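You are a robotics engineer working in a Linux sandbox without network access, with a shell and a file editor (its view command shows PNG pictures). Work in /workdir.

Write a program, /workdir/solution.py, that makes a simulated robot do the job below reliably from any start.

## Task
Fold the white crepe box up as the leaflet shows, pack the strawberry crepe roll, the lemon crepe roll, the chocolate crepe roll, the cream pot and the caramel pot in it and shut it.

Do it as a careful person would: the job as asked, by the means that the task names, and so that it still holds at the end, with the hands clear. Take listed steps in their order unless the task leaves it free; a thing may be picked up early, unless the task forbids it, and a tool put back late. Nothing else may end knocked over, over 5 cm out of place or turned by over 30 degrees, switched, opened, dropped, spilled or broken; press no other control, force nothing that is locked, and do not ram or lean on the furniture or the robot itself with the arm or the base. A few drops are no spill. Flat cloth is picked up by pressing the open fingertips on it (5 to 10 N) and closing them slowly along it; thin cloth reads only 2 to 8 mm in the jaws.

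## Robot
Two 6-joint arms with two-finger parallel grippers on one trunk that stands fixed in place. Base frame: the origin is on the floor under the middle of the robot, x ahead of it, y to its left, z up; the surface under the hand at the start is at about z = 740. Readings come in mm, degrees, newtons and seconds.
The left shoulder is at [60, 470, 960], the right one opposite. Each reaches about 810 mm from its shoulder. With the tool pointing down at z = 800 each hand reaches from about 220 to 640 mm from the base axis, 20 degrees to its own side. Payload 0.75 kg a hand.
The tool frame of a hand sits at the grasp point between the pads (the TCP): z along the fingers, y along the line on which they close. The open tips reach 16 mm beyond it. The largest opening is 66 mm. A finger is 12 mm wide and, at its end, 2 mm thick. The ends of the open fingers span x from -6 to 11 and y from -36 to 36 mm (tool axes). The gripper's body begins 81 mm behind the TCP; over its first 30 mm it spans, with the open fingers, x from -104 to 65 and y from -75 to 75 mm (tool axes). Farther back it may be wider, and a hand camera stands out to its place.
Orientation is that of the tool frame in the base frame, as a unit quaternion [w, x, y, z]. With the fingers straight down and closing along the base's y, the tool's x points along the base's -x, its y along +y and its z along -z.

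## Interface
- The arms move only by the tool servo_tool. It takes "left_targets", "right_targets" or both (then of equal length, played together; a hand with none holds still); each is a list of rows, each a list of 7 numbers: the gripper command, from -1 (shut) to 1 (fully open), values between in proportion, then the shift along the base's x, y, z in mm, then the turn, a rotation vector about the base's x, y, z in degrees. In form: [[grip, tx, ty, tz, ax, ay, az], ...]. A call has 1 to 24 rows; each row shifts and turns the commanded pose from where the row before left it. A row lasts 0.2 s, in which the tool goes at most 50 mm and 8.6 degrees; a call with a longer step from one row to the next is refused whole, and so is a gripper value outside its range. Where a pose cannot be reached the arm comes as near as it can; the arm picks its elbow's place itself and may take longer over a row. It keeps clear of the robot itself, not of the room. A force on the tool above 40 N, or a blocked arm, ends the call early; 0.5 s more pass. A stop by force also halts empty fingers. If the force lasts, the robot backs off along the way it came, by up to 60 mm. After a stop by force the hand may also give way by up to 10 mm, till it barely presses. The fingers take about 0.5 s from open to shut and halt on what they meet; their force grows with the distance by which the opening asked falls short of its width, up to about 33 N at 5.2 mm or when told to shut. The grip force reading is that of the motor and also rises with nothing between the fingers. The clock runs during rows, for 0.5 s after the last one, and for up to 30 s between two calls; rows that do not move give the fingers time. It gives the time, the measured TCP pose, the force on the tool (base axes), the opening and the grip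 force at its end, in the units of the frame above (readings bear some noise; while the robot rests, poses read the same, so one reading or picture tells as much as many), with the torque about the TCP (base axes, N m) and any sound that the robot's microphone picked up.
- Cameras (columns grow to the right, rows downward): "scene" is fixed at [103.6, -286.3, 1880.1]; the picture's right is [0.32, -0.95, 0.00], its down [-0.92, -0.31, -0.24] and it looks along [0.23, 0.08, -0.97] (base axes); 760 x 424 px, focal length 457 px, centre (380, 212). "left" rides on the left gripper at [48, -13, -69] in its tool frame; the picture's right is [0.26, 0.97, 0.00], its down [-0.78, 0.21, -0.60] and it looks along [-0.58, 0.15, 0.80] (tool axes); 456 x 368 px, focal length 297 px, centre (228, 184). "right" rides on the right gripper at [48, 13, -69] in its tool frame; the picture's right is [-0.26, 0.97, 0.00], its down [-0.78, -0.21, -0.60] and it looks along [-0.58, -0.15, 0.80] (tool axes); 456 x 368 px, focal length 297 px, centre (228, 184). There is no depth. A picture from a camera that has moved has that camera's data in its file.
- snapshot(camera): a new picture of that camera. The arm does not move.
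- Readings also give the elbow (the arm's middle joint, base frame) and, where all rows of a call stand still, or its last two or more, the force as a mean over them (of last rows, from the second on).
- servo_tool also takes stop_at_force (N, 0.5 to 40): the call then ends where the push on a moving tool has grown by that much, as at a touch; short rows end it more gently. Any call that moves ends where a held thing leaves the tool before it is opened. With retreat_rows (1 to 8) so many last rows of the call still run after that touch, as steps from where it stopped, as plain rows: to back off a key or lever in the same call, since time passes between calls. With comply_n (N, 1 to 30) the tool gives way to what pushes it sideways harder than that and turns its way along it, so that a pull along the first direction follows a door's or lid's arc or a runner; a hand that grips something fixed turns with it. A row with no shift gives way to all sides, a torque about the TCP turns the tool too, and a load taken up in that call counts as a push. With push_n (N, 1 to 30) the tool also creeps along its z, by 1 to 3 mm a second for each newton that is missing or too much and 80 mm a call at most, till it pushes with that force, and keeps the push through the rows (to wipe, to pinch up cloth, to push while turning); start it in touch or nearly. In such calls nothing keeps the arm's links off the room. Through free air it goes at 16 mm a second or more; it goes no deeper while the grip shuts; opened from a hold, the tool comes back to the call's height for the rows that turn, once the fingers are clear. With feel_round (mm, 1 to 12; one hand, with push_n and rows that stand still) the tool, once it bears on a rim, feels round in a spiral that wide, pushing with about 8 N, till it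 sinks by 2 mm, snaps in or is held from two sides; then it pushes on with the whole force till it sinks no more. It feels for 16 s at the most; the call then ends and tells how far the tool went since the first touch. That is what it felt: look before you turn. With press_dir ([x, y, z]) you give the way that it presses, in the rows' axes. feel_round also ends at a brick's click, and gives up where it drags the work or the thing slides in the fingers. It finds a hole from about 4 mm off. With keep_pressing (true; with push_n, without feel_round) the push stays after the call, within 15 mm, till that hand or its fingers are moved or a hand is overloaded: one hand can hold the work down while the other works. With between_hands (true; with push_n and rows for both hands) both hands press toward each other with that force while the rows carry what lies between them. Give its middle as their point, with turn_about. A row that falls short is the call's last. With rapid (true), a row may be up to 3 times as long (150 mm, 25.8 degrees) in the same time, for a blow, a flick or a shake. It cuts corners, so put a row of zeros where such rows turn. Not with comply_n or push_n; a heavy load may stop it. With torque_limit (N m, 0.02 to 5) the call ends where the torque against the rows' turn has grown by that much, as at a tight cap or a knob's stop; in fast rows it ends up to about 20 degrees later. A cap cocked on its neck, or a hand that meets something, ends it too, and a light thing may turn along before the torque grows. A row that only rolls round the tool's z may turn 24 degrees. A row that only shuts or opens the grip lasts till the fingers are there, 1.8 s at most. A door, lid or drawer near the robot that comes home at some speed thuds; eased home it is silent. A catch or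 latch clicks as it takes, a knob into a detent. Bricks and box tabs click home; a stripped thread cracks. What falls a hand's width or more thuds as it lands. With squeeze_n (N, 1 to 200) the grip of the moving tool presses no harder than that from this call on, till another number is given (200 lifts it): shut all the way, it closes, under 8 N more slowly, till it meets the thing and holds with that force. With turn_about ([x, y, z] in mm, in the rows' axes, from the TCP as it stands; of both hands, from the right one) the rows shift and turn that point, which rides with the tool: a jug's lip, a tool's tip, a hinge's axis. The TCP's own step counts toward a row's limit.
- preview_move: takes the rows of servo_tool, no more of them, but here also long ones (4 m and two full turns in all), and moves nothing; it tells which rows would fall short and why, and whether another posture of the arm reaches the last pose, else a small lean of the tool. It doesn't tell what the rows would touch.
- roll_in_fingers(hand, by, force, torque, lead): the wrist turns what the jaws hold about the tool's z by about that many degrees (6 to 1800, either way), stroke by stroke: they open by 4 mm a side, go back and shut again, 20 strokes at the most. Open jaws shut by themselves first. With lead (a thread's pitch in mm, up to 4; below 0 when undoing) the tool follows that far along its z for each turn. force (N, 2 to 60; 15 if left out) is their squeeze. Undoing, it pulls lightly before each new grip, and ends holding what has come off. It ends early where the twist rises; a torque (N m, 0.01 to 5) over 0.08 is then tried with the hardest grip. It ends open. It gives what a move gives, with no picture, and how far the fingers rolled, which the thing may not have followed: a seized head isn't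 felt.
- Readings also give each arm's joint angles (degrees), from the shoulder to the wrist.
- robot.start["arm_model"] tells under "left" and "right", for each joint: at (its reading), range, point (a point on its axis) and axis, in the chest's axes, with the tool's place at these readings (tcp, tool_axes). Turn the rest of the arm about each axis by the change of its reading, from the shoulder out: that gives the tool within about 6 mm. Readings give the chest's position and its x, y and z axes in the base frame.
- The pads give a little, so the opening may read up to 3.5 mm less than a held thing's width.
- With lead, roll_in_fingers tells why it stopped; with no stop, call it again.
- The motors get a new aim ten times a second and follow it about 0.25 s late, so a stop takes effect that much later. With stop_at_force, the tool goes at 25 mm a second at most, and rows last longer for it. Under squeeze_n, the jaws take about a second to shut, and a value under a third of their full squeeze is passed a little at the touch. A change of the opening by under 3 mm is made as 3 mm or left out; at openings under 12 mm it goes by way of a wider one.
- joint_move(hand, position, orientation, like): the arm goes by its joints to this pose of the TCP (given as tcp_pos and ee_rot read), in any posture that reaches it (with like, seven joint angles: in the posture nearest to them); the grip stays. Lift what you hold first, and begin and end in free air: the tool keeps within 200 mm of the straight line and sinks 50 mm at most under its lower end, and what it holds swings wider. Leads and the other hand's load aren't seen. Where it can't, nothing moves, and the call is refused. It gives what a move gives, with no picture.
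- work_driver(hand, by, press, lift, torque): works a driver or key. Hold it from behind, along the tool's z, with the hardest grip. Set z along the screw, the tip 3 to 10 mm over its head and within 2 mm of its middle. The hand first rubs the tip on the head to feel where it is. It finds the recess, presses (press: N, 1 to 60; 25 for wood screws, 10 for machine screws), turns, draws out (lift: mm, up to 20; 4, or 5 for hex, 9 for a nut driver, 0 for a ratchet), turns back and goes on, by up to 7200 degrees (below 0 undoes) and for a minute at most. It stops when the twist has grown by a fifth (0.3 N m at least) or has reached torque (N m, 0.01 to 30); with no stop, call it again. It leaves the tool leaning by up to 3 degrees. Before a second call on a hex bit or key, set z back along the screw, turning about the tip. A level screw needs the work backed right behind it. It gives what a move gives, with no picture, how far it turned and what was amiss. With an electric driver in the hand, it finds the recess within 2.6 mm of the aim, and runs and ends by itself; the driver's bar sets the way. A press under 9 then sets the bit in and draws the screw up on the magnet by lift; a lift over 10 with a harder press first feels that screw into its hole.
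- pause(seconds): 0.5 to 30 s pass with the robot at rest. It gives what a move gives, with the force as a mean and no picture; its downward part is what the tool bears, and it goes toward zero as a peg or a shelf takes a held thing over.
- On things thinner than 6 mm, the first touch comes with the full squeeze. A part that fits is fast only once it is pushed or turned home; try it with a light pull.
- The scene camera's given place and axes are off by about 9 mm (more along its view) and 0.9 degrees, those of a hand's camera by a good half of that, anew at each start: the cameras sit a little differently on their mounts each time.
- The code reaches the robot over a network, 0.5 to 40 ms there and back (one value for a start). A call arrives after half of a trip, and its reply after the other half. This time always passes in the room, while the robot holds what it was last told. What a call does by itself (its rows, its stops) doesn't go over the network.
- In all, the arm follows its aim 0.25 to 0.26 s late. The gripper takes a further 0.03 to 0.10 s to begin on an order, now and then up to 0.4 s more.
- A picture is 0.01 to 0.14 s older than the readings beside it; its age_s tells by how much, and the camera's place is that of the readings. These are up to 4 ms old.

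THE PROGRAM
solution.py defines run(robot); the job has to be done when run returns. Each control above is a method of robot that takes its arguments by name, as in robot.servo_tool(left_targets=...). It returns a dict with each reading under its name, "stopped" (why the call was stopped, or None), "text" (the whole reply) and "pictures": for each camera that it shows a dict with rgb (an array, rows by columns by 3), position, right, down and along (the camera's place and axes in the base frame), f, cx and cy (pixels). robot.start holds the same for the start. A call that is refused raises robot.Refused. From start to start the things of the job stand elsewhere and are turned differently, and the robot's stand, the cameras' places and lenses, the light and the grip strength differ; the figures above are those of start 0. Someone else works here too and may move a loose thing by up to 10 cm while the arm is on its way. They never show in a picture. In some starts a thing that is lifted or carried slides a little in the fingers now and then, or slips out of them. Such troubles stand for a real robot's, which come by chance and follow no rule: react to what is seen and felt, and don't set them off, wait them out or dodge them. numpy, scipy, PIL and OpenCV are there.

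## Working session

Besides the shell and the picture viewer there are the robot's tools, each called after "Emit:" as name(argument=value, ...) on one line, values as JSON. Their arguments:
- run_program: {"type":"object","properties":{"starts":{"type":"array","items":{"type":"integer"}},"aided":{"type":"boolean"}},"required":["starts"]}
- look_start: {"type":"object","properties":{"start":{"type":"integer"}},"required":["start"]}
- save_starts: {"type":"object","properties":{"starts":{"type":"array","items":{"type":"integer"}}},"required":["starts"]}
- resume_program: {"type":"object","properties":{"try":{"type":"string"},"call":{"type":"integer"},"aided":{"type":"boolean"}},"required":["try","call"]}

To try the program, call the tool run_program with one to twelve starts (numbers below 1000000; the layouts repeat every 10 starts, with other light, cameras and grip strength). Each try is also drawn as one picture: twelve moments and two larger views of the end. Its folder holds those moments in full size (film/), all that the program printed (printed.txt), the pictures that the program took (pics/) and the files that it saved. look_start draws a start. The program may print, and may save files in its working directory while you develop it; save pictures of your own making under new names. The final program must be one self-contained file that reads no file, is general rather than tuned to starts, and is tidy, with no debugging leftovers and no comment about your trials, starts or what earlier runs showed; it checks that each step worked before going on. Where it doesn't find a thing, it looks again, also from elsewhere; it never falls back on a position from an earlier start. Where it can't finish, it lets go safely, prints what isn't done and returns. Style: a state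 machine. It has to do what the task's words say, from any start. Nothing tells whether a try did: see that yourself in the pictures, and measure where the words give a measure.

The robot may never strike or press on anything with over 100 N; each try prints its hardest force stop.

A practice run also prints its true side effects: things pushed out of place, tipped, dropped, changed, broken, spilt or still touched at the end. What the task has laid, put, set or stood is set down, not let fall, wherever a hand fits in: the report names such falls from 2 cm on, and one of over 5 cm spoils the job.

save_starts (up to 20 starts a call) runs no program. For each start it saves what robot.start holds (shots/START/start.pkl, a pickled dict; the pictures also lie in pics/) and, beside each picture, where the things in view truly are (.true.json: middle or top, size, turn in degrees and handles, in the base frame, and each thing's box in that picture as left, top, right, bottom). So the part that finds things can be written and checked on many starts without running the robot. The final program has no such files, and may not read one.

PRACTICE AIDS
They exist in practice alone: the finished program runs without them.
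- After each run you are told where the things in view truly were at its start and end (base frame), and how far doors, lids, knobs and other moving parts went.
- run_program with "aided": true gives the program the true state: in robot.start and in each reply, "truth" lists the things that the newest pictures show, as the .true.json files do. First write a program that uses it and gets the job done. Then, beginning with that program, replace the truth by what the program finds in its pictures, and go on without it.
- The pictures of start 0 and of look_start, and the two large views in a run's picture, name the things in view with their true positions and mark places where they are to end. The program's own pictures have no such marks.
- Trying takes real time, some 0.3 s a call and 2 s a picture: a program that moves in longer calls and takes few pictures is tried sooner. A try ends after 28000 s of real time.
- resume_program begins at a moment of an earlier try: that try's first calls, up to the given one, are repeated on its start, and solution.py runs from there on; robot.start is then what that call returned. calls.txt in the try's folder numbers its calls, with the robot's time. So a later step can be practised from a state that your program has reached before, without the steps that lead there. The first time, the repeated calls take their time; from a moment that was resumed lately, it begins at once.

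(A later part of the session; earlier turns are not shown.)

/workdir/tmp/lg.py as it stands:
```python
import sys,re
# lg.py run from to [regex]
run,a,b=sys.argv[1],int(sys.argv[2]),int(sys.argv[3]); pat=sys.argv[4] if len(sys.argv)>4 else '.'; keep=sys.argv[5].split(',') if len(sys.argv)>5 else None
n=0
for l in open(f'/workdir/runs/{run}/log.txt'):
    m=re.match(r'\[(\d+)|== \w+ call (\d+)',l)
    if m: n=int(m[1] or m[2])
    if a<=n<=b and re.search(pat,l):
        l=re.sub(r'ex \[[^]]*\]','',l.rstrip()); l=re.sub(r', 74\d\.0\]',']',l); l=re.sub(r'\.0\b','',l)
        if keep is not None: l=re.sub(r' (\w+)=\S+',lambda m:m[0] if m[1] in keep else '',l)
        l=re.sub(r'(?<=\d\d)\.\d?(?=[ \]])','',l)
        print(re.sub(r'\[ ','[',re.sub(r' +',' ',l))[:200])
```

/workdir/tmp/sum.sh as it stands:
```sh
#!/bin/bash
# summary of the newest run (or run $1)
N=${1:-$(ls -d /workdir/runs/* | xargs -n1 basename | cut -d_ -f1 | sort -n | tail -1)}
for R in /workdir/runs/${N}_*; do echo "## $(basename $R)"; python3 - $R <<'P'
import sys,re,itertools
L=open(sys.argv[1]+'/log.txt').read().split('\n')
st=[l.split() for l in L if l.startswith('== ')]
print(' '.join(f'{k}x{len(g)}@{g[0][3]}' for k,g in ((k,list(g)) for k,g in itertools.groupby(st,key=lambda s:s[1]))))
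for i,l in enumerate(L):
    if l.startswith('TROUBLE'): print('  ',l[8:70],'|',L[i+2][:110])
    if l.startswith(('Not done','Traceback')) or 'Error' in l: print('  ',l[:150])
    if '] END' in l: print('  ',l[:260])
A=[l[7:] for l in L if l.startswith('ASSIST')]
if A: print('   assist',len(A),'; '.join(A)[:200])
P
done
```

```bash
cd /workdir; bash tmp/sum.sh 108 | cut -c1-420
```

```text
## 108_start0
surveyx1@0 make_roomx1@31 far_sidex3@72 near_sidex3@138 inner_wallx3@206 earsx3@258 front_wallx1@309 lid_edgesx12@346 packingx7@577 lid_upx2@688 lid_overx1@711
   [739 t1110] END box [405.   -6.2  -0.2] [409.0, -9.0, 741.0] 180.0  front=91/90 rim=86/84 inner=93/96 back=85/88 lid=96/94 flap=86/86 sN=86/90 feN=92/90 beN=81/90 wN=91/90 sF=90/89 feF=91/91 beF=82/90 wF=87/88
   assist 1 beN 81 89.9
## 108_start1
surveyx1@0 make_roomx1@31 far_sidex3@91 near_sidex3@158 inner_wallx3@226 earsx3@293 front_wallx1@346 recoverx3@381 front_wallx1@394 lid_edgesx8@395 recoverx5@538
   381 play < set_grip < seat_tabs < front_wall | front_wall: the move was stopped: out of reach
   387 play < swing < park < recover | recover: the move was stopped: out of reach
   390 play < let_go < recover | recover: the move was stopped: stopped in row 3 (left hand): the force on the tool passed its limit at 40 N (t
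   538 play < move < hem < lid_edges | lid_edges: the move was stopped: stopped in row 1 (right hand): the force on the tool passed its limit at 40 N
   548 update < update < update < look < recover | recover: the box is not to be seen
   556 update < update < update < look < recover | recover: the box is not to be seen
   564 update < update < update < look < recover | recover: the box is not to be seen
   572 update < update < update < look < recover | recover: the box is not to be seen
   580 update < update < update < look < recover | recover: the box is not to be seen
   Not done: stopped at recover.
   [584 t850] END box [391.9  -4.9  -0.4] [134.0, 51.0, 1041.0] 159.0 61 front=90/90 rim=86/85 inner=92/94 back=0/-2 lid=0/-3 sN=86/89 feN=89/90 beN=89/85 wN=89/94 sF=89/89 feF=89/90 beF=83/83 wF=70/92
   assist 4 rim 71 86.0; inner 106 93.2; sN 81 89.1; wN 12 20.7
## 108_start15
surveyx1@0 make_roomx1@31 far_sidex1@99 recoverx1@108 far_sidex3@116 near_sidex3@180 inner_wallx3@247 earsx3@299 front_wallx1@350 lid_edgesx1@389 recoverx1@420 lid_edgesx14@426 packingx8@682 lid_upx2@833 lid_overx1@856
   108 play < move < drag < shift_box < raise_wall < far_side | far_side: the move was stopped: stopped in row 9 (right hand): the force on the tool passed its limit at 40 N 
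   420 play < move < close < pinch < lid_edges | lid_edges: the move was stopped: stopped in row 5 (right hand): the force on the tool passed its limit at 40 N
   [884 t1313] END box [393.9  -8.1   1.5] [402.0, -16.0, 741.0] 180.0  front=91/90 rim=85/83 inner=89/96 back=84/88 lid=95/93 flap=86/87 sN=84/89 feN=90/90 beN=83/90 wN=94/94 sF=90/89 feF=88/90 beF=84/90 wF=92/93
   assist 6 sN 73 81.6; sN 72 81.5; sN 72 81.5; sN 72 82.2; sN 73 82.0; sN 72 81.5
## 108_start16
surveyx1@0 make_roomx1@31 far_sidex3@94 near_sidex1@180 recoverx1@213 near_sidex2@221 inner_wallx3@272 earsx3@325 front_wallx1@376 lid_edgesx18@414 packingx7@766 lid_upx2@897 lid_overx1@920
   213 play < move < pinch < raise_wall < near_side | near_side: the move was stopped: stopped in row 11 (left hand): the force on the tool passed its limit at 40 N
   [948 t1383] END box [398.9 -15.7  -0.5] [397.0, -16.0, 741.0] -180.0  front=91/90 rim=88/82 inner=91/97 back=86/88 lid=96/94 flap=86/86 sN=86/90 feN=90/90 beN=81/90 wN=93/92 sF=90/89 feF=89/91 beF=83/90 wF=96/95
   assist 1 beN 81 90.3
## 108_start19
surveyx1@0 make_roomx1@31 far_sidex4@116 near_sidex5@218 inner_wallx3@319 earsx3@368 front_wallx1@437 lid_edgesx13@475 recoverx1@721 lid_edgesx6@727 packingx40@837
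   721 play < move < hem < lid_edges | lid_edges: the move was stopped: stopped in row 2 (right hand): the force on the tool passed its limit at 40 N
   Not done: stopped at packing.
   [1280 t1846] END box [408.2 -15.4  -0.7] [404.0, -16.0, 741.0] 179.0  front=91/90 rim=85/83 inner=91/96 flap=65/64 sN=84/89 feN=88/90 beN=87/82 wN=90/95 sF=89/89 feF=87/90 beF=84/84 wF=95/96
## 108_start2
surveyx1@0 make_roomx1@33 far_sidex3@95 near_sidex3@161 inner_wallx3@228 earsx3@295 front_wallx1@346 lid_edgesx12@385 packingx6@594 lid_upx2@704 lid_overx1@727
   [755 t1130] END box [400.  -16.5   0.7] [405.0, 13.0, 741.0] -1.0  front=92/90 rim=85/84 inner=93/95 back=87/88 lid=93/93 flap=86/87 sN=87/89 feN=90/90 beN=82/90 wN=95/94 sF=89/89 feF=90/90 beF=83/90 wF=95/95
   assist 1 wN 10 22.2
## 108_start27
surveyx1@0 make_roomx1@31 far_sidex3@116 near_sidex3@184 inner_wallx3@254 earsx3@322 front_wallx1@374 lid_edgesx16@413 packingx1@716 recoverx1@722 packingx1@729 recoverx1@734 packingx1@741 recoverx1@746 packingx1@753 recoverx1@758 packingx1@765 recoverx1@770 packingx1@777 recoverx1@782 packingx1@789 recoverx1@794
   722 move < approach < carry < pack < packing | packing: the left arm does not reach [335. 555. 789.]
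   734 move < approach < carry < pack < packing | packing: the left arm does not reach [335. 555. 789.]
   746 move < approach < carry < pack < packing | packing: the left arm does not reach [335. 555. 789.]
   758 move < approach < carry < pack < packing | packing: the left arm does not reach [335. 555. 789.]
   770 move < approach < carry < pack < packing | packing: the left arm does not reach [337. 557. 789.]
   782 move < approach < carry < pack < packing | packing: the left arm does not reach [337. 557. 789.]
   794 move < approach < carry < pack < packing | packing: the left arm does not reach [337. 557. 789.]
   Not done: stopped at packing.
   [804 t1173] END box [405.3 -10.9  -0.2] [405.0, -7.0, 742.0] -180.0  front=92/90 rim=84/84 inner=93/95 flap=65/67 sN=85/89 feN=90/90 beN=80/83 wN=91/95 sF=88/89 feF=89/90 beF=83/82 wF=88/89
## 108_start3
surveyx1@0 make_roomx1@31 far_sidex4@97 near_sidex3@214 inner_wallx3@280 earsx3@348 front_wallx1@400 lid_edgesx20@439 packingx6@808 lid_upx2@921 lid_overx1@944
   [972 t1400] END box [402.2 -13.5   0. ] [403.0, -13.0, 741.0] 180.0  front=91/90 rim=87/82 inner=94/97 back=87/88 lid=92/93 flap=86/87 sN=88/89 feN=88/91 beN=86/90 wN=91/90 sF=88/89 feF=90/90 beF=83/90 wF=89/90
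   assist 7 wF 9 0.2; wF 9 0.2; wF 10 0.2; wF 9 0.2; wF 9 0.3; wF 10 1.2; wF 10 1.4
## 108_start30
surveyx1@0 make_roomx1@31 recoverx1@61 make_roomx1@67 far_sidex3@88 near_sidex3@152 inner_wallx3@220 earsx3@307 front_wallx1@360 lid_edgesx12@396 packingx4@604 recoverx1@685 packingx2@692 recoverx1@728 packingx4@735 lid_upx2@802 lid_overx1@825 recoverx1@852 lid_overx1@855 recoverx1@858 lid_overx1@864 recoverx1@867 lid_overx1@873 recoverx1@888 lid_overx1@896 recoverx1@911 lid_overx1@919 recoverx1@934 lid_overx1@942 re
   61 play < move < carry < set_aside < clear_way < make_room | make_room: what the fingers held has left them
   685 move < carry < set_aside < pack < packing | packing: the right arm does not reach [ 492. -557.  832.]
   728 move < carry < set_aside < pack < packing | packing: the right arm does not reach [ 396. -500.  887.]
   852 lid_over | lid_over: the lid has not stayed shut
   858 update < update < update < look < hold_rim < lid_over | lid_over: the box is not to be seen
   867 update < update < update < look < hold_rim < lid_over | lid_over: the box is not to be seen
   888 move < tuck_flap < lid_over | lid_over: the left arm does not reach [512.  63. 969.]
   911 move < tuck_flap < lid_over | lid_over: the left arm does not reach [507.  60. 969.]
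   934 move < tuck_flap < lid_over | lid_over: the left arm does not reach [515.  42. 969.]
   945 update < update < update < look < hold_rim < lid_over | lid_over: the box is not to be seen
   Not done: stopped at lid_over.
   [954 t1532] END box [469.8 -85.9 -19.4] [471.0, -88.0, 741.0] 160.0  front=88/90 rim=86/79 inner=92/100 back=87/83 lid=58/61 flap=86/32 sN=88/89 feN=88/90 beN=87/89 wN=92/92 sF=90/89 feF=88/84 beF=84/89 wF=97/96
   assist 14 flap 86 19.8; flap 86 19.8; flap 86 29.3; flap 86 29.6; lid 63 71.9; flap 86 29.8; flap 86 32.1; lid 58 72.2; flap 86 32.1; flap 86 32.1; lid 57 71.8; flap 86 32.2; flap 86 32.4; flap 86 32.5
## 108_start4
surveyx1@0 make_roomx1@31 far_sidex3@97 near_sidex3@163 inner_wallx3@229 earsx3@280 front_wallx1@333 recoverx1@366 front_wallx1@374 lid_edgesx12@406 packingx7@638 lid_upx3@755 lid_overx1@800
   366 play < press_harder < seat_tabs < front_wall | front_wall: the move was stopped: stopped in row 3 (right hand): the force on the tool passed its limit at 41 
   [828 t1233] END box [401.4 -21.4   0.1] [401.0, -20.0, 741.0] -180.0  front=92/90 rim=86/81 inner=93/98 back=88/88 lid=92/93 flap=86/87 sN=90/89 feN=89/90 beN=84/90 wN=91/91 sF=89/89 feF=89/84 beF=84/90 wF=92/92
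   assist 2 rim 26 34.3; rim 26 34.3
## 108_start8
surveyx1@0 make_roomx1@31 far_sidex1@96 recoverx1@103 far_sidex3@111 near_sidex3@175 inner_wallx3@259 earsx3@310 front_wallx1@360 lid_edgesx12@398 packingx2@620 recoverx1@653 packingx5@659 lid_upx2@742 lid_overx1@763
   103 play < move < drag < shift_box < raise_wall < far_side | far_side: the move was stopped: stopped in row 3 (right hand): the force on the tool passed its limit at 40 N 
   653 play < move < carry < pack < packing | packing: what the fingers held has left them
   [790 t1187] END box [399.2 -15.5   0.7] [400.0, -17.0, 741.0] -179.0  front=91/90 rim=86/82 inner=93/97 back=87/88 lid=94/93 flap=86/87 sN=87/90 feN=89/90 beN=85/90 wN=95/95 sF=89/89 feF=90/90 beF=84/90 wF=102/102
   assist 1 back 2 10.1
## 108_start9
surveyx1@0 make_roomx1@31 far_sidex3@92 near_sidex3@160 inner_wallx3@229 earsx3@281 front_wallx1@334 lid_edgesx12@373 packingx6@603 lid_upx2@707 lid_overx1@730
   [758 t1142] END box [409.8 -11.6  -0.9] [407.0, -13.0, 741.0] 179.0  front=93/90 rim=84/83 inner=92/96 back=87/88 lid=87/93 flap=86/87 sN=87/90 feN=85/90 beN=81/90 wN=94/93 sF=89/89 feF=88/90 beF=82/90 wF=89/90
   assist 1 beN 81 90.3
```

```bash
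cd /workdir; cat solution.py; tail -30 runs/109_*/log.txt | cut -c1-200 | head -80; python3 tmp/lg.py 108_start15 100 110 . | cut -c1-220; python3 tmp/lg.py 108_start8 96 104 . | cut -c1-220
```

```text
import sys; sys.path.insert(0,'/workdir/dev')
from harness import *
def trial(self,arm,name,along,inw=2,sq=11,rock=-2,after=-1,slow=5,down=23,inset=10,loose=-1,roll=12.5,lift=.8):
    robot=self.robot; start=0
    flat = self.box.hinge(name, 0)
    span, rise = np.array([flat.out, flat.up]) @ (self.box.lip(name, start) - flat.origin)
    foot, top = -min(inset, OPEN - 5 - span), CARD / 2 - 1
    wide, hover, push = min(OPEN, span - foot + 7), 1.1, -down * EZ - inw * flat.out
    tilt = atan2(CARD - hover, wide)
    def at(flip, lean, opening=wide, height=0.0, grip=None, push=None):
        flat = self.box.hinge(name, 0)
        place = flat.origin + flat.axis * along + flat.out * foot + flat.up * (top + height)
        axes = turn(flat.axis * (lean - tilt)) @ tool_axes(-flat.up, flat.out * flip)
        return way(place, axes, finger_tip(-flip, opening), opening if grip is None else grip, push)
    def close(lean, opening):
        robot.move({arm: at(flip, lean, opening, grip=span - 5, push=push)}, speed=1.3, hold=4, squeeze_n=sq)
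        return arm.opening, (arm.place(finger_tip(-flip, arm.opening)) - self.box.hinge(name, 0).origin) @ flat.out
    def rolled(lean, share=1.0):
        inset = max(0, held + 1 - span)
        opening = held - inset * (1 - cos(lean)) - inset * sin(lean) * (rise + inset * sin(lean) / 2) / span
        return at(flip, lean, opening, grip=min(span, opening) - 5, push=push * share)
    flip = self.flip_for(arm, lambda flip: [at(flip, 0), at(flip, 50), at(flip, 0, height=90)])
    above = lambda: at(flip, 0, height=70)
    robot.swing({arm: above()}); self.box[name]=0; self.look(arm)
    robot.move({arm: at(flip, 0, height=9)}, speed=15); robot.settle(arm)
    robot.move({arm: at(flip, 2.5, push=-18 * EZ)}, speed=2.5)
    inner = arm.place(finger_tip(-flip, wide))[2]
    robot.move({arm: at(flip, -2.5, height=2, push=-18 * EZ)}, spin=2)
    tilt = min(4.5, atan2(inner - arm.place(finger_tip(flip, wide))[2] - hover, wide))
    robot.move({arm: at(flip, 0, height=3)})
    top += self.bear_down(arm, at(flip, 0), 29)
    out=[]
    def rec(): out.append('op%.1f a%.1f ex%.0f,%.0f'%(arm.opening,true(self,name),*felt(arm)[[0,2]]))
    try:
        rec(); held, foot = close(0, span - foot); rec()
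        robot.move({arm: at(flip, rock, held, lift, held + loose, -20 * EZ)}, hold=2); rec()
        held, foot = close(after, held); rec()
        robot.move({arm: [rolled(step) for step in np.r_[np.arange(slow/2, roll, slow), roll]]}, spin=8.3); rec()
        res=true(self,name)
        robot.move({arm: [rolled(step,.5) for step in (8,4,0)]})
    except Trouble as e: res=-1
    robot.move({arm: at(flip, 0, arm.opening, 3, arm.grip)})
    robot.move({arm: at(flip, 0, arm.opening, 8, wide)}, hold=1, squeeze_n=200)
    return res,' | '.join(out)
V=[{},dict(inw=7),dict(sq=17),dict(rock=-4,after=-3,lift=1.8),dict(loose=3.5),dict(inw=-3),dict(slow=1.5),dict(down=14),dict(inset=4),dict(inw=7,sq=17),dict(sq=7),{}]
@experiment
def run(robot):
    j=Job(Link(robot)); j.survey(); j.shift_box('lid'); j.park()
    for k,v in enumerate(V):
        j.shift_box('lid',22); j.park(j.left)
        try: r=trial(j,j.right,('wing',FAR),30,**v); print('RES',k,v,'%.1f'%r[0],r[1])
        except Trouble as e: print('RES',k,v,'trouble',e); j.let_go()
[100 t159] look s0.93 box [399 12 -21] [403, 8] 158
[100] find caram by scene 0.68 [6. 15] [694 -282 750]
[103 t164] look s0.95 l0.93 box [400 10 -21] [403, 8] 158
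!! 108 ['stopped in row 9 (right hand): the force on the tool passed its limit at 40 N (the readings are from after the stop); the commanded pose is now the measured one']
TROUBLE 108 play < move < drag < shift_box < raise_wall < far_side
[108 t171] box [400 10 -21] [391, 48] 164
far_side: the move was stopped: stopped in row 9 (right hand): the force on the tool passed its limit at 40 N (the readings are from after the stop); the commanded pose is now the measured one
== recover call 108 t 171 cpu 28
[96 t149] look s0.98 box [340 122 -18] [338, 122] 162
== far_side call 96 t 149 cpu 26
[97 t149] look s0.98 box [340 122 -18] [338, 122] 162
[100 t155] look s0.98 l0.83 box [340 122 -18] [338, 122] 162
!! 103 ['stopped in row 3 (right hand): the force on the tool passed its limit at 40 N (the readings are from after the stop); the commanded pose is now the measured one']
TROUBLE 103 play < move < drag < shift_box < raise_wall < far_side
[103 t159] box [340 122 -18] [341, 124] 162
far_side: the move was stopped: stopped in row 3 (right hand): the force on the tool passed its limit at 40 N (the readings are from after the stop); the commanded pose is now the measured one
== recover call 103 t 159 cpu 28tail: option used in invalid context -- 3
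```

```bash
cd /workdir; ls runs/108_start8 | head -8; sed -n '98,106p' runs/108_start8/calls.txt | cut -c1-400; sed -n '103,110p' runs/108_start15/calls.txt | cut -c1-400; grep -h 'RES' runs/109_*/log.txt | cut -c1-170
```

```text
calls.txt
film
film.png
find_0036.pkl
find_0039.pkl
find_0050.pkl
find_0055.pkl
find_0059.pkl
98 155.3 s servo_tool
99 155.4 s snapshot
100 155.4 s snapshot
101 156.7 s servo_tool
102 158.0 s servo_tool
103 159.1 s servo_tool
104 160.4 s servo_tool
105 161.9 s servo_tool
106 163.3 s servo_tool
103 164.4 s snapshot
104 165.9 s servo_tool
105 166.6 s servo_tool
106 167.3 s servo_tool
107 168.6 s servo_tool
108 170.8 s servo_tool
109 172.1 s servo_tool
110 173.7 s servo_tool
RES 0 {} 15.4 op60.0 a0.1 ex2,-25 | op54.4 a1.0 ex-1,-24 | op53.6 a0.1 ex3,-26 | op48.8 a1.0 ex-5,-21 | op48.4 a15.4 ex2,-26
RES 1 {'inw': 7} 16.2 op60.8 a1.3 ex-0,-22 | op55.2 a2.0 ex-7,-23 | op52.0 a0.7 ex2,-24 | op49.2 a1.2 ex-5,-24 | op48.4 a16.2 ex-4,-26
RES 2 {'sq': 17} -1.0 op60.4 a2.1 ex6,-31 | op55.6 a3.0 ex3,-28
RES 3 {'rock': -4, 'after': -3, 'lift': 1.8} 14.8 op60.4 a1.8 ex-1,-20 | op54.4 a2.3 ex-2,-23 | op53.2 a0.8 ex4,-26 | op41.6 a0.8 ex-11,-14 | op41.6 a14.8 ex2,-26
RES 4 {'loose': 3.5} 19.1 op60.0 a2.9 ex1,-22 | op55.2 a3.6 ex0,-26 | op58.4 a3.6 ex2,-23 | op50.4 a3.9 ex-4,-21 | op49.6 a19.1 ex-0,-25
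RES 5 {'inw': -3} 19.9 op60.0 a4.9 ex-2,-21 | op55.2 a5.6 ex0,-19 | op52.4 a4.4 ex-6,-15 | op48.8 a5.2 ex-1,-21 | op48.0 a19.9 ex1,-18
RES 6 {'slow': 1.5} 21.4 op60.8 a6.9 ex-2,-20 | op54.0 a7.3 ex-3,-21 | op52.4 a6.1 ex-3,-16 | op48.4 a7.3 ex-11,-13 | op48.0 a21.4 ex1,-25
RES 7 {'down': 14} 23.4 op60.0 a7.7 ex1,-21 | op55.6 a8.7 ex-4,-11 | op52.8 a6.8 ex-3,-16 | op51.6 a7.5 ex-3,-11 | op50.8 a23.4 ex-0,-14
RES 8 {'inset': 4} 22.3 op54.4 a8.3 ex-1,-20 | op49.2 a9.0 ex-4,-20 | op47.2 a7.2 ex-3,-17 | op46.4 a8.2 ex-4,-22 | op46.0 a22.3 ex1,-27
RES 9 {'inw': 7, 'sq': 17} 23.8 op60.8 a9.1 ex-2,-18 | op56.0 a9.7 ex-11,-17 | op54.4 a8.0 ex-0,-20 | op48.8 a8.9 ex-11,-18 | op48.0 a23.8 ex-7,-22
RES 10 {'sq': 7} 24.9 op60.8 a9.7 ex2,-21 | op55.2 a10.5 ex-2,-22 | op53.6 a9.3 ex5,-27 | op50.4 a10.0 ex-4,-21 | op49.6 a24.9 ex8,-32
RES 11 {} 25.9 op60.0 a10.2 ex1,-20 | op56.0 a10.9 ex-3,-20 | op55.2 a9.7 ex-0,-20 | op50.0 a10.4 ex-4,-20 | op49.2 a25.9 ex0,-26
RES 0 {} 14.7 op60.1 a0.1 ex4,-23 | op56.2 a1.0 ex-4,-21 | op54.2 a0.0 ex1,-21 | op47.8 a1.1 ex-7,-17 | op47.5 a14.7 ex5,-29
RES 1 {'inw': 7} 15.6 op60.2 a1.2 ex2,-20 | op55.1 a1.7 ex-5,-24 | op53.3 a0.6 ex4,-26 | op49.0 a1.3 ex-10,-18 | op48.4 a15.6 ex-0,-28
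RES 2 {'sq': 17} 15.1 op60.1 a1.8 ex-1,-22 | op44.3 a3.8 ex-1,-25 | op43.2 a2.2 ex-0,-21 | op40.4 a2.9 ex0,-25 | op40.3 a15.1 ex9,-32
RES 3 {'rock': -4, 'after': -3, 'lift': 1.8} 15.0 op60.5 a2.9 ex3,-28 | op53.7 a3.6 ex-1,-27 | op51.4 a1.7 ex5,-32 | op41.2 a1.7 ex-5,-24 | op41.2 a15.0 ex7,-34
RES 0 {} 14.2 op60.9 a0.4 ex-1,-15 | op55.5 a0.9 ex-1,-25 | op53.5 a0.1 ex-1,-20 | op49.0 a1.3 ex-3,-24 | op48.8 a14.2 ex6,-31
RES 1 {'inw': 7} 0.2 op60.4 a0.2 ex-1,-18 | op58.3 a0.2 ex-11,-14 | op57.3 a0.0 ex-5,-14 | op53.5 a0.3 ex-8,-19 | op39.4 a0.2 ex3,-25
RES 2 {'sq': 17} 13.6 op59.8 a0.2 ex2,-20 | op49.6 a1.4 ex-3,-21 | op49.9 a0.0 ex1,-20 | op43.4 a1.0 ex-4,-19 | op43.0 a13.6 ex5,-26
RES 3 {'rock': -4, 'after': -3, 'lift': 1.8} 0.1 op60.8 a1.2 ex3,-27 | op55.2 a2.2 ex-3,-21 | op53.5 a0.4 ex-1,-21 | op41.2 a0.1 ex-12,-14 | op35.5 a0.1 ex5,-28
RES 4 {'loose': 3.5} 16.4 op60.4 a0.2 ex5,-29 | op55.9 a1.1 ex-4,-21 | op58.9 a1.1 ex4,-24 | op49.0 a1.5 ex2,-29 | op48.3 a16.4 ex5,-28
RES 5 {'inw': -3} 17.0 op60.1 a2.8 ex4,-27 | op53.1 a3.3 ex6,-28 | op51.9 a1.3 ex0,-20 | op49.9 a2.1 ex7,-30 | op49.4 a17.0 ex10,-32
RES 6 {'slow': 1.5} 18.4 op60.4 a3.5 ex2,-21 | op55.0 a4.4 ex-6,-18 | op53.9 a2.5 ex-6,-12 | op51.1 a3.5 ex-7,-18 | op50.5 a18.4 ex2,-26
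RES 7 {'down': 14} 18.0 op60.1 a4.0 ex3,-23 | op53.7 a4.7 ex-3,-13 | op52.2 a2.8 ex1,-21 | op47.5 a4.1 ex-7,-9 | op47.1 a18.0 ex4,-20
RES 8 {'inset': 4} 17.4 op54.4 a2.9 ex-1,-20 | op49.4 a4.0 ex-10,-13 | op47.9 a2.8 ex-3,-16 | op45.1 a3.8 ex-5,-20 | op44.7 a17.4 ex-0,-24
RES 9 {'inw': 7, 'sq': 17} 19.1 op60.0 a5.3 ex6,-28 | op55.2 a6.0 ex-6,-23 | op53.9 a4.8 ex1,-20 | op46.8 a5.1 ex-7,-19 | op46.4 a19.1 ex3,-29
RES 10 {'sq': 7} 19.6 op60.8 a6.3 ex-0,-20 | op54.4 a6.8 ex-8,-16 | op53.5 a4.5 ex-4,-15 | op52.5 a5.7 ex-6,-19 | op52.2 a19.6 ex-3,-22
RES 11 {} 19.4 op60.8 a4.8 ex2,-22 | op55.6 a5.6 ex-5,-18 | op54.1 a3.9 ex-0,-21 | op49.9 a4.8 ex-5,-21 | op49.4 a19.4 ex4,-25
RES 0 {} 14.3 op60.5 a0.2 ex2,-23 | op57.6 a0.4 ex5,-28 | op55.0 a0.0 ex2,-22 | op50.2 a0.4 ex-2,-19 | op49.6 a14.3 ex9,-31
RES 1 {'inw': 7} 14.9 op60.2 a0.5 ex4,-26 | op55.0 a1.2 ex-5,-22 | op52.2 a0.4 ex-4,-15 | op48.6 a0.6 ex-7,-21 | op48.0 a14.9 ex2,-31
RES 2 {'sq': 17} 15.4 op60.5 a1.1 ex-1,-16 | op56.3 a1.6 ex-1,-23 | op54.7 a0.6 ex-2,-17 | op48.0 a1.3 ex-9,-14 | op47.4 a15.4 ex-2,-21
RES 3 {'rock': -4, 'after': -3, 'lift': 1.8} 0.1 op60.5 a0.3 ex3,-25 | op57.0 a1.0 ex-0,-23 | op56.0 a0.0 ex3,-23 | op40.3 a0.4 ex-8,-15 | op36.2 a0.1 ex11,-35
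RES 4 {'loose': 3.5} 17.4 op60.2 a0.3 ex-1,-18 | op54.1 a1.1 ex-2,-23 | op57.6 a1.1 ex-2,-18 | op50.9 a2.0 ex-8,-17 | op50.2 a17.4 ex-4,-24
RES 5 {'inw': -3} 18.0 op60.8 a2.8 ex1,-20 | op55.0 a3.2 ex5,-25 | op54.1 a1.9 ex1,-22 | op50.2 a2.8 ex2,-24 | op49.6 a18.0 ex5,-27
RES 6 {'slow': 1.5} 19.3 op60.5 a3.9 ex-1,-13 | op54.7 a4.5 ex-3,-20 | op52.5 a2.6 ex-6,-13 | op51.8 a3.7 ex-7,-18 | op50.9 a19.3 ex-3,-23
RES 7 {'down': 14} 19.9 op60.2 a5.1 ex5,-29 | op53.4 a5.9 ex2,-19 | op52.2 a4.8 ex6,-29 | op47.7 a5.2 ex4,-24 | op47.0 a19.9 ex4,-20
RES 8 {'inset': 4} 20.5 op54.7 a6.4 ex-2,-16 | op49.9 a7.2 ex-9,-12 | op49.0 a5.2 ex-6,-13 | op46.1 a6.3 ex-7,-16 | op45.8 a20.5 ex-7,-18
RES 9 {'inw': 7, 'sq': 17} 20.6 op60.2 a7.5 ex3,-27 | op54.1 a8.1 ex-1,-28 | op52.8 a7.2 ex3,-24 | op46.7 a7.6 ex-6,-23 | op42.6 a20.6 ex2,-32
RES 10 {'sq': 7} 23.0 op60.2 a8.1 ex3,-23 | op53.1 a8.9 ex-2,-23 | op50.9 a7.5 ex-5,-14 | op48.6 a8.7 ex-7,-18 | op48.0 a23.0 ex2,-26
RES 11 {} 23.9 op61.1 a8.6 ex0,-20 | op54.1 a9.7 ex-7,-16 | op53.8 a8.0 ex-1,-20 | op49.3 a8.8 ex-6,-18 | op48.6 a23.9 ex-3,-22
RES 0 {} 15.4 op59.8 a0.2 ex2,-23 | op56.3 a1.1 ex-6,-18 | op55.4 a0.1 ex0,-21 | op51.2 a1.2 ex-8,-17 | op50.6 a15.4 ex-4,-19
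RES 1 {'inw': 7} 15.4 op59.8 a0.9 ex-0,-25 | op55.4 a1.4 ex-5,-23 | op54.7 a0.0 ex4,-25 | op50.6 a0.7 ex-6,-20 | op49.9 a15.4 ex3,-30
RES 2 {'sq': 17} 16.2 op60.8 a1.3 ex1,-20 | op56.3 a2.2 ex-4,-20 | op55.0 a0.3 ex-3,-16 | op50.6 a1.7 ex-7,-17 | op49.9 a16.2 ex6,-30
RES 3 {'rock': -4, 'after': -3, 'lift': 1.8} 15.3 op59.8 a2.0 ex-6,-15 | op55.7 a2.5 ex-9,-13 | op55.0 a0.7 ex-3,-17 | op43.8 a1.1 ex-11,-13 | op43.5 a15.3 ex1,-25
RES 4 {'loose': 3.5} 19.9 op60.2 a3.4 ex1,-23 | op54.1 a3.9 ex-2,-25 | op57.0 a3.9 ex7,-29 | op50.6 a4.7 ex-2,-23 | op50.2 a19.9 ex6,-34
RES 5 {'inw': -3} 21.3 op60.8 a5.7 ex2,-18 | op56.0 a6.7 ex-3,-15 | op53.1 a4.8 ex-4,-15 | op50.9 a6.2 ex-3,-16 | op50.2 a21.3 ex2,-22
RES 6 {'slow': 1.5} 22.9 op60.2 a7.1 ex-2,-13 | op55.7 a7.7 ex-7,-16 | op55.7 a5.3 ex-9,-9 | op55.0 a6.9 ex-13,-8 | op54.1 a22.9 ex-3,-20
RES 7 {'down': 14} 22.8 op60.5 a7.5 ex-0,-21 | op56.3 a8.2 ex-4,-12 | op53.8 a6.3 ex-5,-15 | op52.2 a7.3 ex-5,-12 | op51.5 a22.8 ex4,-19
RES 8 {'inset': 4} 21.3 op54.4 a7.8 ex1,-22 | op49.0 a8.4 ex-4,-21 | op47.0 a6.1 ex-0,-21 | op46.1 a7.1 ex-0,-26 | op45.8 a21.3 ex2,-28
RES 9 {'inw': 7, 'sq': 17} 22.5 op59.8 a9.0 ex3,-25 | op52.2 a9.4 ex-4,-25 | op50.9 a8.0 ex4,-25 | op44.2 a9.0 ex-2,-31 | op42.2 a22.5 ex-3,-26
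RES 10 {'sq': 7} 25.0 op61.4 a9.2 ex2,-18 | op55.7 a10.1 ex-7,-15 | op53.8 a8.0 ex-3,-15 | op51.8 a9.3 ex-8,-16 | op50.9 a25.0 ex-6,-17
RES 11 {} 25.5 op60.8 a10.2 ex4,-24 | op55.0 a11.0 ex-4,-19 | op52.5 a9.4 ex-3,-16 | op49.3 a10.4 ex-4,-20 | op48.6 a25.5 ex-1,-24
```

```bash
cd /workdir; python3 tmp/lg.py 108_start30 802 870 . 'back|lid|flap' | cut -c1-230; python3 tmp/lg.py 108_start9 707 760 . 'back|lid|flap' | cut -c1-230
```

```text
[802 t1240] look s0.87 box [402 -7.5 -0.9] [405, -14] 179 
[802] find choco by scene 0.69 None [347 8. 753]
== lid_up call 802 t 1240 cpu 88
[805 t1246] look s0.90 l0.96 box [401 -8.7 -0.8] [405, -14] 179 
[810] rim l at [391 109 770] err [-11 13 -27] F [1.1 -0.5 2.7] op 0
[813 t1254] look s0.87 r0.83 box [405 -7.3 -1.1] [405, -14] 179 
[817] gripped r at [303 -300 766] err [0.1 -0. 1.3] F [5.5 1. 0.6] op 2.5
[818] lifted 30 r at [304 -266 848] err [0.3 0.3 -0.9] F [-5.8 -3. -1.3] op 2.5
[819] lifted 55 r at [305 -213 898] err [-0.1 0. 1.3] F [-4.3 -6.2 -1.3] op 2.5
[820] lifted 74 r at [306 -164 918] err [0. -1.2 2. ] F [-5.5 -10 -0.8] op 2.5
[823] let go r at [305 -289 916] err [-0.9 -0.2 1.5] F [-0.6 0.9 -4.9] op 40.5
[825 t1275] look s0.91 box [404 -9.3 -1. ] [407, -14] 179 
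== lid_up call 825 t 1275 cpu 89
== lid_over call 825 t 1275 cpu 89
[829] under r at [375 -355 767] err [-1.8 1. 1.3] F [5.4 -0.6 -7.3] op 0
[831] pushed 95 r at [383 -135 850] err [1.6 -1.7 -0.4] F [-4.6 -5.3 2.9] op 0
[832] pushed 135 r at [387 -80 840] err [5. -4.3 1.8] F [-5.5 -7.3 2.5] op 0
[833] pushed 150 r at [388 -65 831] err [5.1 -1.1 4.2] F [-2.7 -6.9 4.6] op 0
[836] over l at [409 80 916] err [4.1 3.8 -1.3] F [-4.5 9.6 1.6] op 56.9
[837] on l at [402 73 840] err [-3.4 -3.5 -2.3] F [1.7 0.4 5.2] op 57.3
[842] braced r at [385 -142 772] err [3.5 1.6 9. ] F [-10 -8.8 32] op 64.3
[843] flap 80 l at [397 62 832] err [-8.2 -7.4 -5.2] F [8.9 -8.3 -2.9] op 47.5
[844] flap 112 l at [391 48 832] err [-13 -12 -4.1] F [5.5 -3. -0.4] op 33.4
[845] down l at [393 53 810] err [-12 -13 0.4] F [-1.2 1.9 7.6] op 33.4
[846] released l at [399 73 813] err [-6.1 -6.2 -2.6] F [-6.2 6.3 1.4] op 52.5
[847] pressed l at [398 80 794] err [-6.7 -3.8 -2.3] F [2.5 -2.8 0.8] op 58
[848] home l at [399 79 791] err [-6.4 -4.7 1.9] F [0.2 0.2 12] op 58
[849] off l at [398 78 834] err [-6.9 -5.4 -5.7] F [0.5 -1.3 -5.6] op 58.2
[852 t1333] look s0.80 box [403 -45 -0.7] [403, -51] 178 
ASSIST flap 86 19.8
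TROUBLE 852 lid_over
[852 t1333] box [403 -45 -0.7] [403, -51] 178 
lid_over: the lid has not stayed shut
== recover call 852 t 1333 cpu 94
[855 t1340] look s0.81 box [400 -45 -1. ] [403, -51] 178 
ASSIST flap 86 19.8
== lid_over call 855 t 1340 cpu 94
[858 t1344] look s0.34 l0.20 box [400 -45 -1. ] [465, -69] 162 
TROUBLE 858 update < update < update < look < hold_rim < lid_over
[858 t1344] box [400 -45 -1. ] [465, -69] 162 
lid_over: the box is not to be seen
== recover call 858 t 1344 cpu 95
[864 t1356] look s0.74 box [464 -65 -18] [466, -71] 161 
ASSIST flap 86 29.3
== lid_over call 864 t 1356 cpu 97
[867 t1362] look s0.56 l0.11 box [464 -65 -18] [468, -73] 161 
TROUBLE 867 update < update < update < look < hold_rim < lid_over
[867 t1362] box [464 -65 -18] [468, -73] 161 
lid_over: the box is not to be seen
== recover call 867 t 1362 cpu 99
[707 t1051] look s0.95 box [406 -13 -0.5] [403, -16] 180 
[707] find caram by scene 0.62 None [357 -77 753]
== lid_up call 707 t 1051 cpu 72
[710 t1056] look s0.96 l0.88 box [407 -13 -0.5] [403, -16] 180 
[715] rim l at [400 101 771] err [-7. 10 -25] F [1. -0.7 2.7] op 0
[718 t1064] look s0.95 r0.84 box [408 -14 -0.5] [403, -16] 180 
[722] gripped r at [309 -308 765] err [-1.4 -0.2 0.3] F [4. -0.7 -0.1] op 2.3
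[723] lifted 30 r at [309 -275 847] err [-2. -0.3 -1.4] F [-4.6 -3.4 -0.6] op 2.3
[724] lifted 55 r at [310 -220 896] err [-1.3 0.9 -0.4] F [-5.7 -7.7 -0.5] op 2.3
[725] lifted 74 r at [312 -172 916] err [-0.1 -0.8 0.4] F [-5.8 -10 -1.5] op 2.3
[728] let go r at [314 -297 915] err [-1.6 0.1 0.3] F [-0.3 0.8 -4.6] op 40.3
[730 t1084] look s0.96 box [407 -12 -0.5] [404, -14] 180 
== lid_up call 730 t 1084 cpu 73
== lid_over call 730 t 1084 cpu 73
[734] under r at [384 -359 772] err [0.1 -0.4 0.6] F [5.9 -0.9 -7.3] op 0
[736] pushed 95 r at [389 -139 853] err [2.9 -2.6 3.2] F [-5. -5.1 2.2] op 0
[737] pushed 135 r at [392 -85 843 ] err [5.6 -5.5 3.8] F [-6.2 -7.8 3.7] op 0
[738] pushed 150 r at [392 -70 831] err [5.3 -2.7 4.7] F [-4.9 -6. 4.4] op 0
[741] over l at [407 74 914] err [-0.5 0.6 -3.1] F [10 -9.2 0.3] op 57.8
[742] on l at [404 70 841] err [-4.2 -3.3 -0.9] F [1. 0.7 4.1] op 57.8
[747] braced r at [385 -151 763] err [-0.8 -4.1 0.2] F [-12 -14 29] op 60
[748] flap 80 l at [403 64 832] err [-4.4 -1.8 -4.5] F [8.8 -6. -3.2] op 47.1
[749] flap 112 l at [402 55 834] err [-5.9 -3.3 -2.1] F [3.6 0.6 0.4] op 34.2
[750] down l at [402 59 807] err [-5.3 -3.3 -1.8] F [0.8 2.2 3. ] op 33.8
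[751] released l at [403 73 814] err [-4.5 -3.6 -1.3] F [-6.9 6.4 1.3] op 54
[752] pressed l at [402 79 793] err [-5.6 -1.7 -3.6] F [6.5 -7.2 -1.1] op 57
[753] home l at [402 80 786] err [-5.7 -0.9 -3.7] F [3.2 -2.6 2. ] op 57
[754] off l at [404 79 835] err [-4. -1.3 -4.5] F [2. -1.6 -5.7] op 57
[757 t1142] look s0.90 box [409 -11 -0.9] [407, -13] 179 
ASSIST beN 81 90.3
[758 t1142] END box [409 -11 -0.9] [407, -13] 179 
ITEMS [('strawberry', [450, 18, 753], 0), ('lemon', [397, 17, 753], 0), ('chocolate', [346, 17, 753], 0), ('cream', [424, -80, 753], 0), ('caramel', [359, -74, 753], 0)]
```

```bash
cd /workdir; for r in runs/108_*; do echo "## $r"; grep -E '\] (rim|pushed 150|braced|flap 112|down|home) ' $r/log.txt | head -7 | cut -c1-170; done
```

```text
## runs/108_start0
[696] rim l at [404.5  96.9 798. ] err [-3.8  0.3  0.5] F [ 0.1  2.4 25.8] ex [  0.1  -0.  -30.1] op 0.0
[719] pushed 150 r at [390.1 -66.4 828.7] err [ 4.1 -2.3  1.6] F [-6.2 -7.9  3.1] ex [-1.7 -0.1 -3.6] op 0.0 back=90.5 lid=53.2 flap=63.9 wN=90.1 wF=88.0
[728] braced r at [ 383.3 -148.7  761.4] err [-2.  -4.9 -1.7] F [-12.5 -14.2  28.2] ex [  7.4   9.2 -20.4] op 60.4 back=90.4 lid=72.7 flap=63.9 wN=90.1 wF=88.0
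[730] flap 112 l at [406.7  60.9 834.9] err [-0.5 -1.3 -1.9] F [ 3.8 -0.6  1.7] ex [-2.4 -0.5  1.3] op 33.6 back=86.3 lid=78.5 flap=103.0 wN=90.1 wF=88.0
[731] down l at [406.9  64.8 810.1] err [-0.2 -2.1  0.4] F [0.6 1.5 3.6] ex [ 1.5 -4.7 -2.3] op 33.6 back=87.0 lid=85.2 flap=102.6 wN=90.1 wF=88.0
[734] home l at [405.9  86.1 786. ] err [-1.5  1.  -4.1] F [ 5.2 -5.7  5. ] ex [-1.1  1.2 -6.4] op 57.6 back=87.7 lid=94.1 flap=85.7 wN=90.1 wF=88.0
## runs/108_start1
## runs/108_start15
[841] rim l at [394.8  93.4 795.3] err [-3.8  1.7 -2.2] F [-3.9  5.8 26.2] ex [ -1.2   1.3 -25.9] op 0.0
[864] pushed 150 r at [383.  -72.4 829.8] err [ 3.9 -3.6  2.6] F [-6.5 -8.3  2.9] ex [ 2.9  5.8 -1.6] op 0.0 back=90.5 lid=53.6 flap=63.0 wN=94.2 wF=93.4
[873] braced r at [ 380.3 -153.6  762.5] err [ 0.1 -5.2 -0.5] F [ -8.6 -11.4  25.4] ex [  7.3   9.5 -16.6] op 60.7 back=90.4 lid=71.7 flap=63.0 wN=94.2 wF=93.4
[875] flap 112 l at [395.6  57.2 836.4] err [-1.8 -0.8 -0.4] F [ 6.1 -3.6 -0.9] ex [-6.4  5.1  5.9] op 33.3 back=86.2 lid=77.5 flap=95.9 wN=94.2 wF=93.4
[876] down l at [395.5  61.2 813.6] err [-1.8 -1.5  4. ] F [1.6 1.2 4.6] ex [ 2.2 -5.1 -1.6] op 33.3 back=86.9 lid=83.7 flap=95.7 wN=94.2 wF=93.4
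[879] home l at [395.4  84.1 787.8] err [-1.6  3.3 -2.2] F [ 4.5 -4.7  1.5] ex [-0.6  0.5 -2.1] op 55.6 back=87.8 lid=92.8 flap=87.0 wN=94.2 wF=93.4
## runs/108_start16
[905] rim l at [397.5  92.1 794.1] err [-0.4  0.7 -3.4] F [-6.3  5.4 21.3] ex [ -0.2   0.1 -18.8] op 0.0
[928] pushed 150 r at [384.7 -75.  827.9] err [ 5.9 -3.6  0.7] F [-6.7 -7.5  2.4] ex [-2.   0.4 -1. ] op 0.0 back=90.5 lid=54.8 flap=67.3 wN=92.2 wF=94.7
[937] braced r at [ 378.7 -155.4  762.3] err [-0.3 -4.4 -0.8] F [ -9.8 -11.7  24.9] ex [  4.8   6.7 -16.5] op 59.9 back=90.5 lid=72.2 flap=67.3 wN=92.2 wF=94.7
[939] flap 112 l at [395.   52.7 834.4] err [-3.5 -2.4 -2.4] F [ 5.6 -2.4 -1.1] ex [-4.7  4.   9.7] op 32.2 back=86.3 lid=78.4 flap=104.1 wN=92.2 wF=94.7
[940] down l at [394.4  57.3 811. ] err [-4.1 -2.5  1.3] F [1.6 0.2 3.1] ex [ 0.4 -2.4 -4.4] op 33.1 back=87.0 lid=84.3 flap=101.8 wN=92.2 wF=94.7
[943] home l at [397.   79.8 784. ] err [-1.4  1.8 -6. ] F [ 5.5 -5.9  2.2] ex [-0.6  0.7 -2. ] op 55.6 back=88.2 lid=93.7 flap=86.3 wN=92.2 wF=94.7
## runs/108_start19
## runs/108_start2
[712] rim l at [395.4  92.2 794.5] err [-3.9  1.  -3. ] F [-2.3  4.  23.6] ex [ -0.4   0.5 -25.4] op 0.0
[735] pushed 150 r at [386.  -71.8 829.7] err [ 4.4 -2.7  2.6] F [-5.5 -7.8  3.3] ex [ 8.1 12.3 -7.5] op 0.0 back=90.5 lid=54.1 flap=69.2 wN=94.5 wF=95.3
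[744] braced r at [ 382.2 -153.7  762. ] err [-0.3 -5.  -1.1] F [-11.8 -13.7  28.2] ex [  5.    7.  -16.9] op 60.2 back=90.5 lid=71.8 flap=69.2 wN=94.5 wF=95.3
[746] flap 112 l at [397.2  54.7 836.8] err [-3.1 -2.9 -0. ] F [ 4.8 -1.8  0.1] ex [-5.2  4.3  3.7] op 32.0 back=86.1 lid=77.4 flap=100.3 wN=94.5 wF=95.3
[747] down l at [398.2  58.6 811.3] err [-2.  -3.8  1.6] F [0.4 1.1 4.1] ex [-4.  3.  1.] op 33.0 back=86.9 lid=84.0 flap=100.4 wN=94.5 wF=95.3
[750] home l at [398.5  82.2 787.8] err [-1.5  1.7 -2.2] F [ 2.5 -3.1  1.7] ex [ 1.2 -1.3 -6.4] op 55.7 back=87.8 lid=92.4 flap=87.4 wN=94.5 wF=95.3
## runs/108_start27
## runs/108_start3
[929] rim l at [401.4  96.5 795. ] err [-1.7  1.2 -2.5] F [-6.7  7.6 23. ] ex [  1.6  -1.6 -14.5] op 0.0
[952] pushed 150 r at [387.4 -69.4 829.1] err [ 4.4 -3.3  1.9] F [-4.2 -6.   3.5] ex [ 1.8  4.8 -7.5] op 0.0 back=90.5 lid=54.9 flap=65.9 wN=89.9 wF=89.9
[961] braced r at [ 381.2 -148.8  763.1] err [-1.  -3.1  0. ] F [-8.7 -9.3 24.5] ex [  7.7   8.6 -16.7] op 60.2 back=90.4 lid=71.5 flap=65.9 wN=89.9 wF=89.9
[963] flap 112 l at [403.3  58.1 839.9] err [-0.8 -2.1  3.1] F [2.5 0.4 1.1] ex [-1.8 -0.6  2.1] op 34.6 back=86.1 lid=76.9 flap=102.7 wN=89.9 wF=89.8
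[964] down l at [402.6  61.9 815. ] err [-1.6 -3.   5.3] F [0.3 1.3 3.2] ex [ 3.5 -6.4 -4.6] op 35.8 back=86.8 lid=83.1 flap=103.1 wN=89.9 wF=89.6
[967] home l at [404.   84.7 789.1] err [-0.4  1.6 -0.9] F [ 2.4 -2.1  1.7] ex [ 0.3 -0.4 -4.1] op 57.0 back=87.6 lid=92.5 flap=87.3 wN=89.9 wF=89.6
## runs/108_start30
[810] rim l at [391.4 109.2 770.4] err [-11.9  13.4 -27.1] F [ 1.1 -0.5  2.7] ex [-1.7  1.1 -0.1] op 0.0
[833] pushed 150 r at [388.1 -65.9 831.4] err [ 5.1 -1.1  4.2] F [-2.7 -6.9  4.6] ex [ 3.   5.8 -6.5] op 0.0 back=90.5 lid=43.2 flap=64.5 wN=91.7 wF=97.5
[842] braced r at [ 385.1 -142.8  772.1] err [3.5 1.6 9. ] F [-10.7  -8.8  32.4] ex [  2.9   3.8 -27.7] op 64.3 back=90.5 lid=86.9 flap=35.1 wN=91.7 wF=97.2
[844] flap 112 l at [391.9  48.6 832.7] err [-13.4 -12.7  -4.1] F [ 5.5 -3.  -0.4] ex [-3.3  7.1  7.7] op 33.4 back=90.5 lid=87.0 flap=34.6 wN=91.7 wF=97.2
[845] down l at [393.   53.  810.1] err [-12.4 -13.1   0.4] F [-1.2  1.9  7.6] ex [-2.2  5.7 -0.4] op 33.4 back=90.5 lid=86.9 flap=37.1 wN=91.7 wF=97.2
[848] home l at [399.3  79.5 791.9] err [-6.4 -4.7  1.9] F [ 0.2  0.2 12.4] ex [  7.3  -5.5 -19.3] op 58.0 back=90.2 lid=88.9 flap=-5.8 wN=91.7 wF=97.2
[881] rim l at [488.4  57.6 750.6] err [-14.2  16.4 -46.9] F [ 1.5 -0.9  3.1] ex [-4.8  4.2 -1.7] op 0.0
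## runs/108_start4
[763] rim l at [389.7 101.9 767.1] err [-13.   13.9 -30.4] F [ 1.6 -1.2  3.6] ex [-1.8  1.1 -3.2] op 0.0
[785] rim l at [404.5  83.3 796.3] err [ 1.9 -0.  -1.2] F [ 0.2  2.6 22.1] ex [ -5.9   5.9 -19.5] op 0.0
[808] pushed 150 r at [383.7 -76.2 831.2] err [2.4 0.5 4.1] F [-5.7 -6.6  3.6] ex [-2.6 -2.3 -5.8] op 0.0 back=90.5 lid=55.2 flap=64.3 wN=90.8 wF=91.9
[817] braced r at [ 379.1 -159.   762.4] err [-1.8 -2.6 -0.7] F [-10.8 -10.1  24.7] ex [  6.9   7.7 -20.6] op 60.6 back=90.5 lid=71.6 flap=64.3 wN=90.8 wF=91.9
[819] flap 112 l at [402.   46.7 838. ] err [-0.1 -3.   1.2] F [ 5.8 -3.1 -1.5] ex [-1.7 -0.9 -1.4] op 33.5 back=86.1 lid=77.1 flap=105.9 wN=90.8 wF=91.9
[820] down l at [403.   51.1 812.1] err [ 0.8 -3.3  2.4] F [0.7 1.3 3.4] ex [ 4.4 -8.1 -3.1] op 33.5 back=86.9 lid=84.2 flap=105.8 wN=90.8 wF=91.9
[823] home l at [401.8  72.5 787.8] err [-0.5 -0.  -2.3] F [ 5.4 -6.4  1. ] ex [ 1.1 -1.  -6.5] op 58.5 back=87.9 lid=92.7 flap=87.1 wN=90.8 wF=91.9
## runs/108_start8
[748] rim l at [396.9  92.5 796.4] err [-2.7  0.8 -1.1] F [-4.3  5.  26.9] ex [ -2.7   3.2 -21.1] op 0.0
[770] pushed 150 r at [385.  -71.9 830.1] err [ 4.6 -2.8  2.9] F [-5.3 -7.2  3.9] ex [-2.4 -1.   0.7] op 0.0 back=90.5 lid=54.9 flap=64.2 wN=95.5 wF=102.3
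[779] braced r at [ 382.6 -152.8  763.2] err [ 1.3 -4.2  0.1] F [ -6.9 -10.7  24.7] ex [  3.4   5.5 -15.8] op 60.5 back=90.5 lid=72.5 flap=64.2 wN=95.5 wF=102.3
[781] flap 112 l at [396.6  56.2 835.1] err [-2.4 -1.5 -1.7] F [ 3.3 -1.2 -0.1] ex [ 0.  -2.7 -0.6] op 34.0 back=86.3 lid=78.6 flap=103.0 wN=95.5 wF=102.3
[782] down l at [397.   60.7 810.9] err [-1.9 -1.7  1.2] F [0.3 1.6 2.8] ex [ 5.2 -9.  -6.7] op 34.0 back=87.1 lid=85.2 flap=101.5 wN=95.5 wF=102.3
[785] home l at [395.6  82.8 786.2] err [-3.1  2.3 -3.8] F [ 3.7 -3.6  1.4] ex [ 1.  -1.  -7.4] op 55.8 back=88.4 lid=92.8 flap=87.1 wN=95.5 wF=102.3
## runs/108_start9
[715] rim l at [400.9 101.6 771.6] err [ -7.   10.9 -25.9] F [ 1.  -0.7  2.7] ex [-4.2  3.1 -3. ] op 0.0
[738] pushed 150 r at [392.3 -70.7 831.8] err [ 5.3 -2.7  4.7] F [-4.9 -6.   4.4] ex [-1.4  0.5 -0.8] op 0.0 back=90.5 lid=47.8 flap=63.8 wN=93.0 wF=89.6
[747] braced r at [ 385.4 -151.7  763.3] err [-0.8 -4.1  0.2] F [-12.6 -14.9  29.6] ex [  7.2   8.7 -19.3] op 60.0 back=89.8 lid=72.9 flap=67.9 wN=93.0 wF=89.6
[749] flap 112 l at [402.2  55.  834.7] err [-5.9 -3.3 -2.1] F [3.6 0.6 0.4] ex [ 0.1 -1.6 -0.4] op 34.2 back=86.2 lid=78.3 flap=106.1 wN=93.0 wF=89.6
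[750] down l at [402.9  59.7 807.9] err [-5.3 -3.3 -1.8] F [0.8 2.2 3. ] ex [-5.4  5.   4.3] op 33.8 back=87.1 lid=85.6 flap=104.5 wN=93.0 wF=89.6
[753] home l at [402.5  80.3 786.3] err [-5.7 -0.9 -3.7] F [ 3.2 -2.6  2. ] ex [ 2.4 -0.9 -6.3] op 57.0 back=88.2 lid=93.1 flap=86.8 wN=93.0 wF=89.6
```

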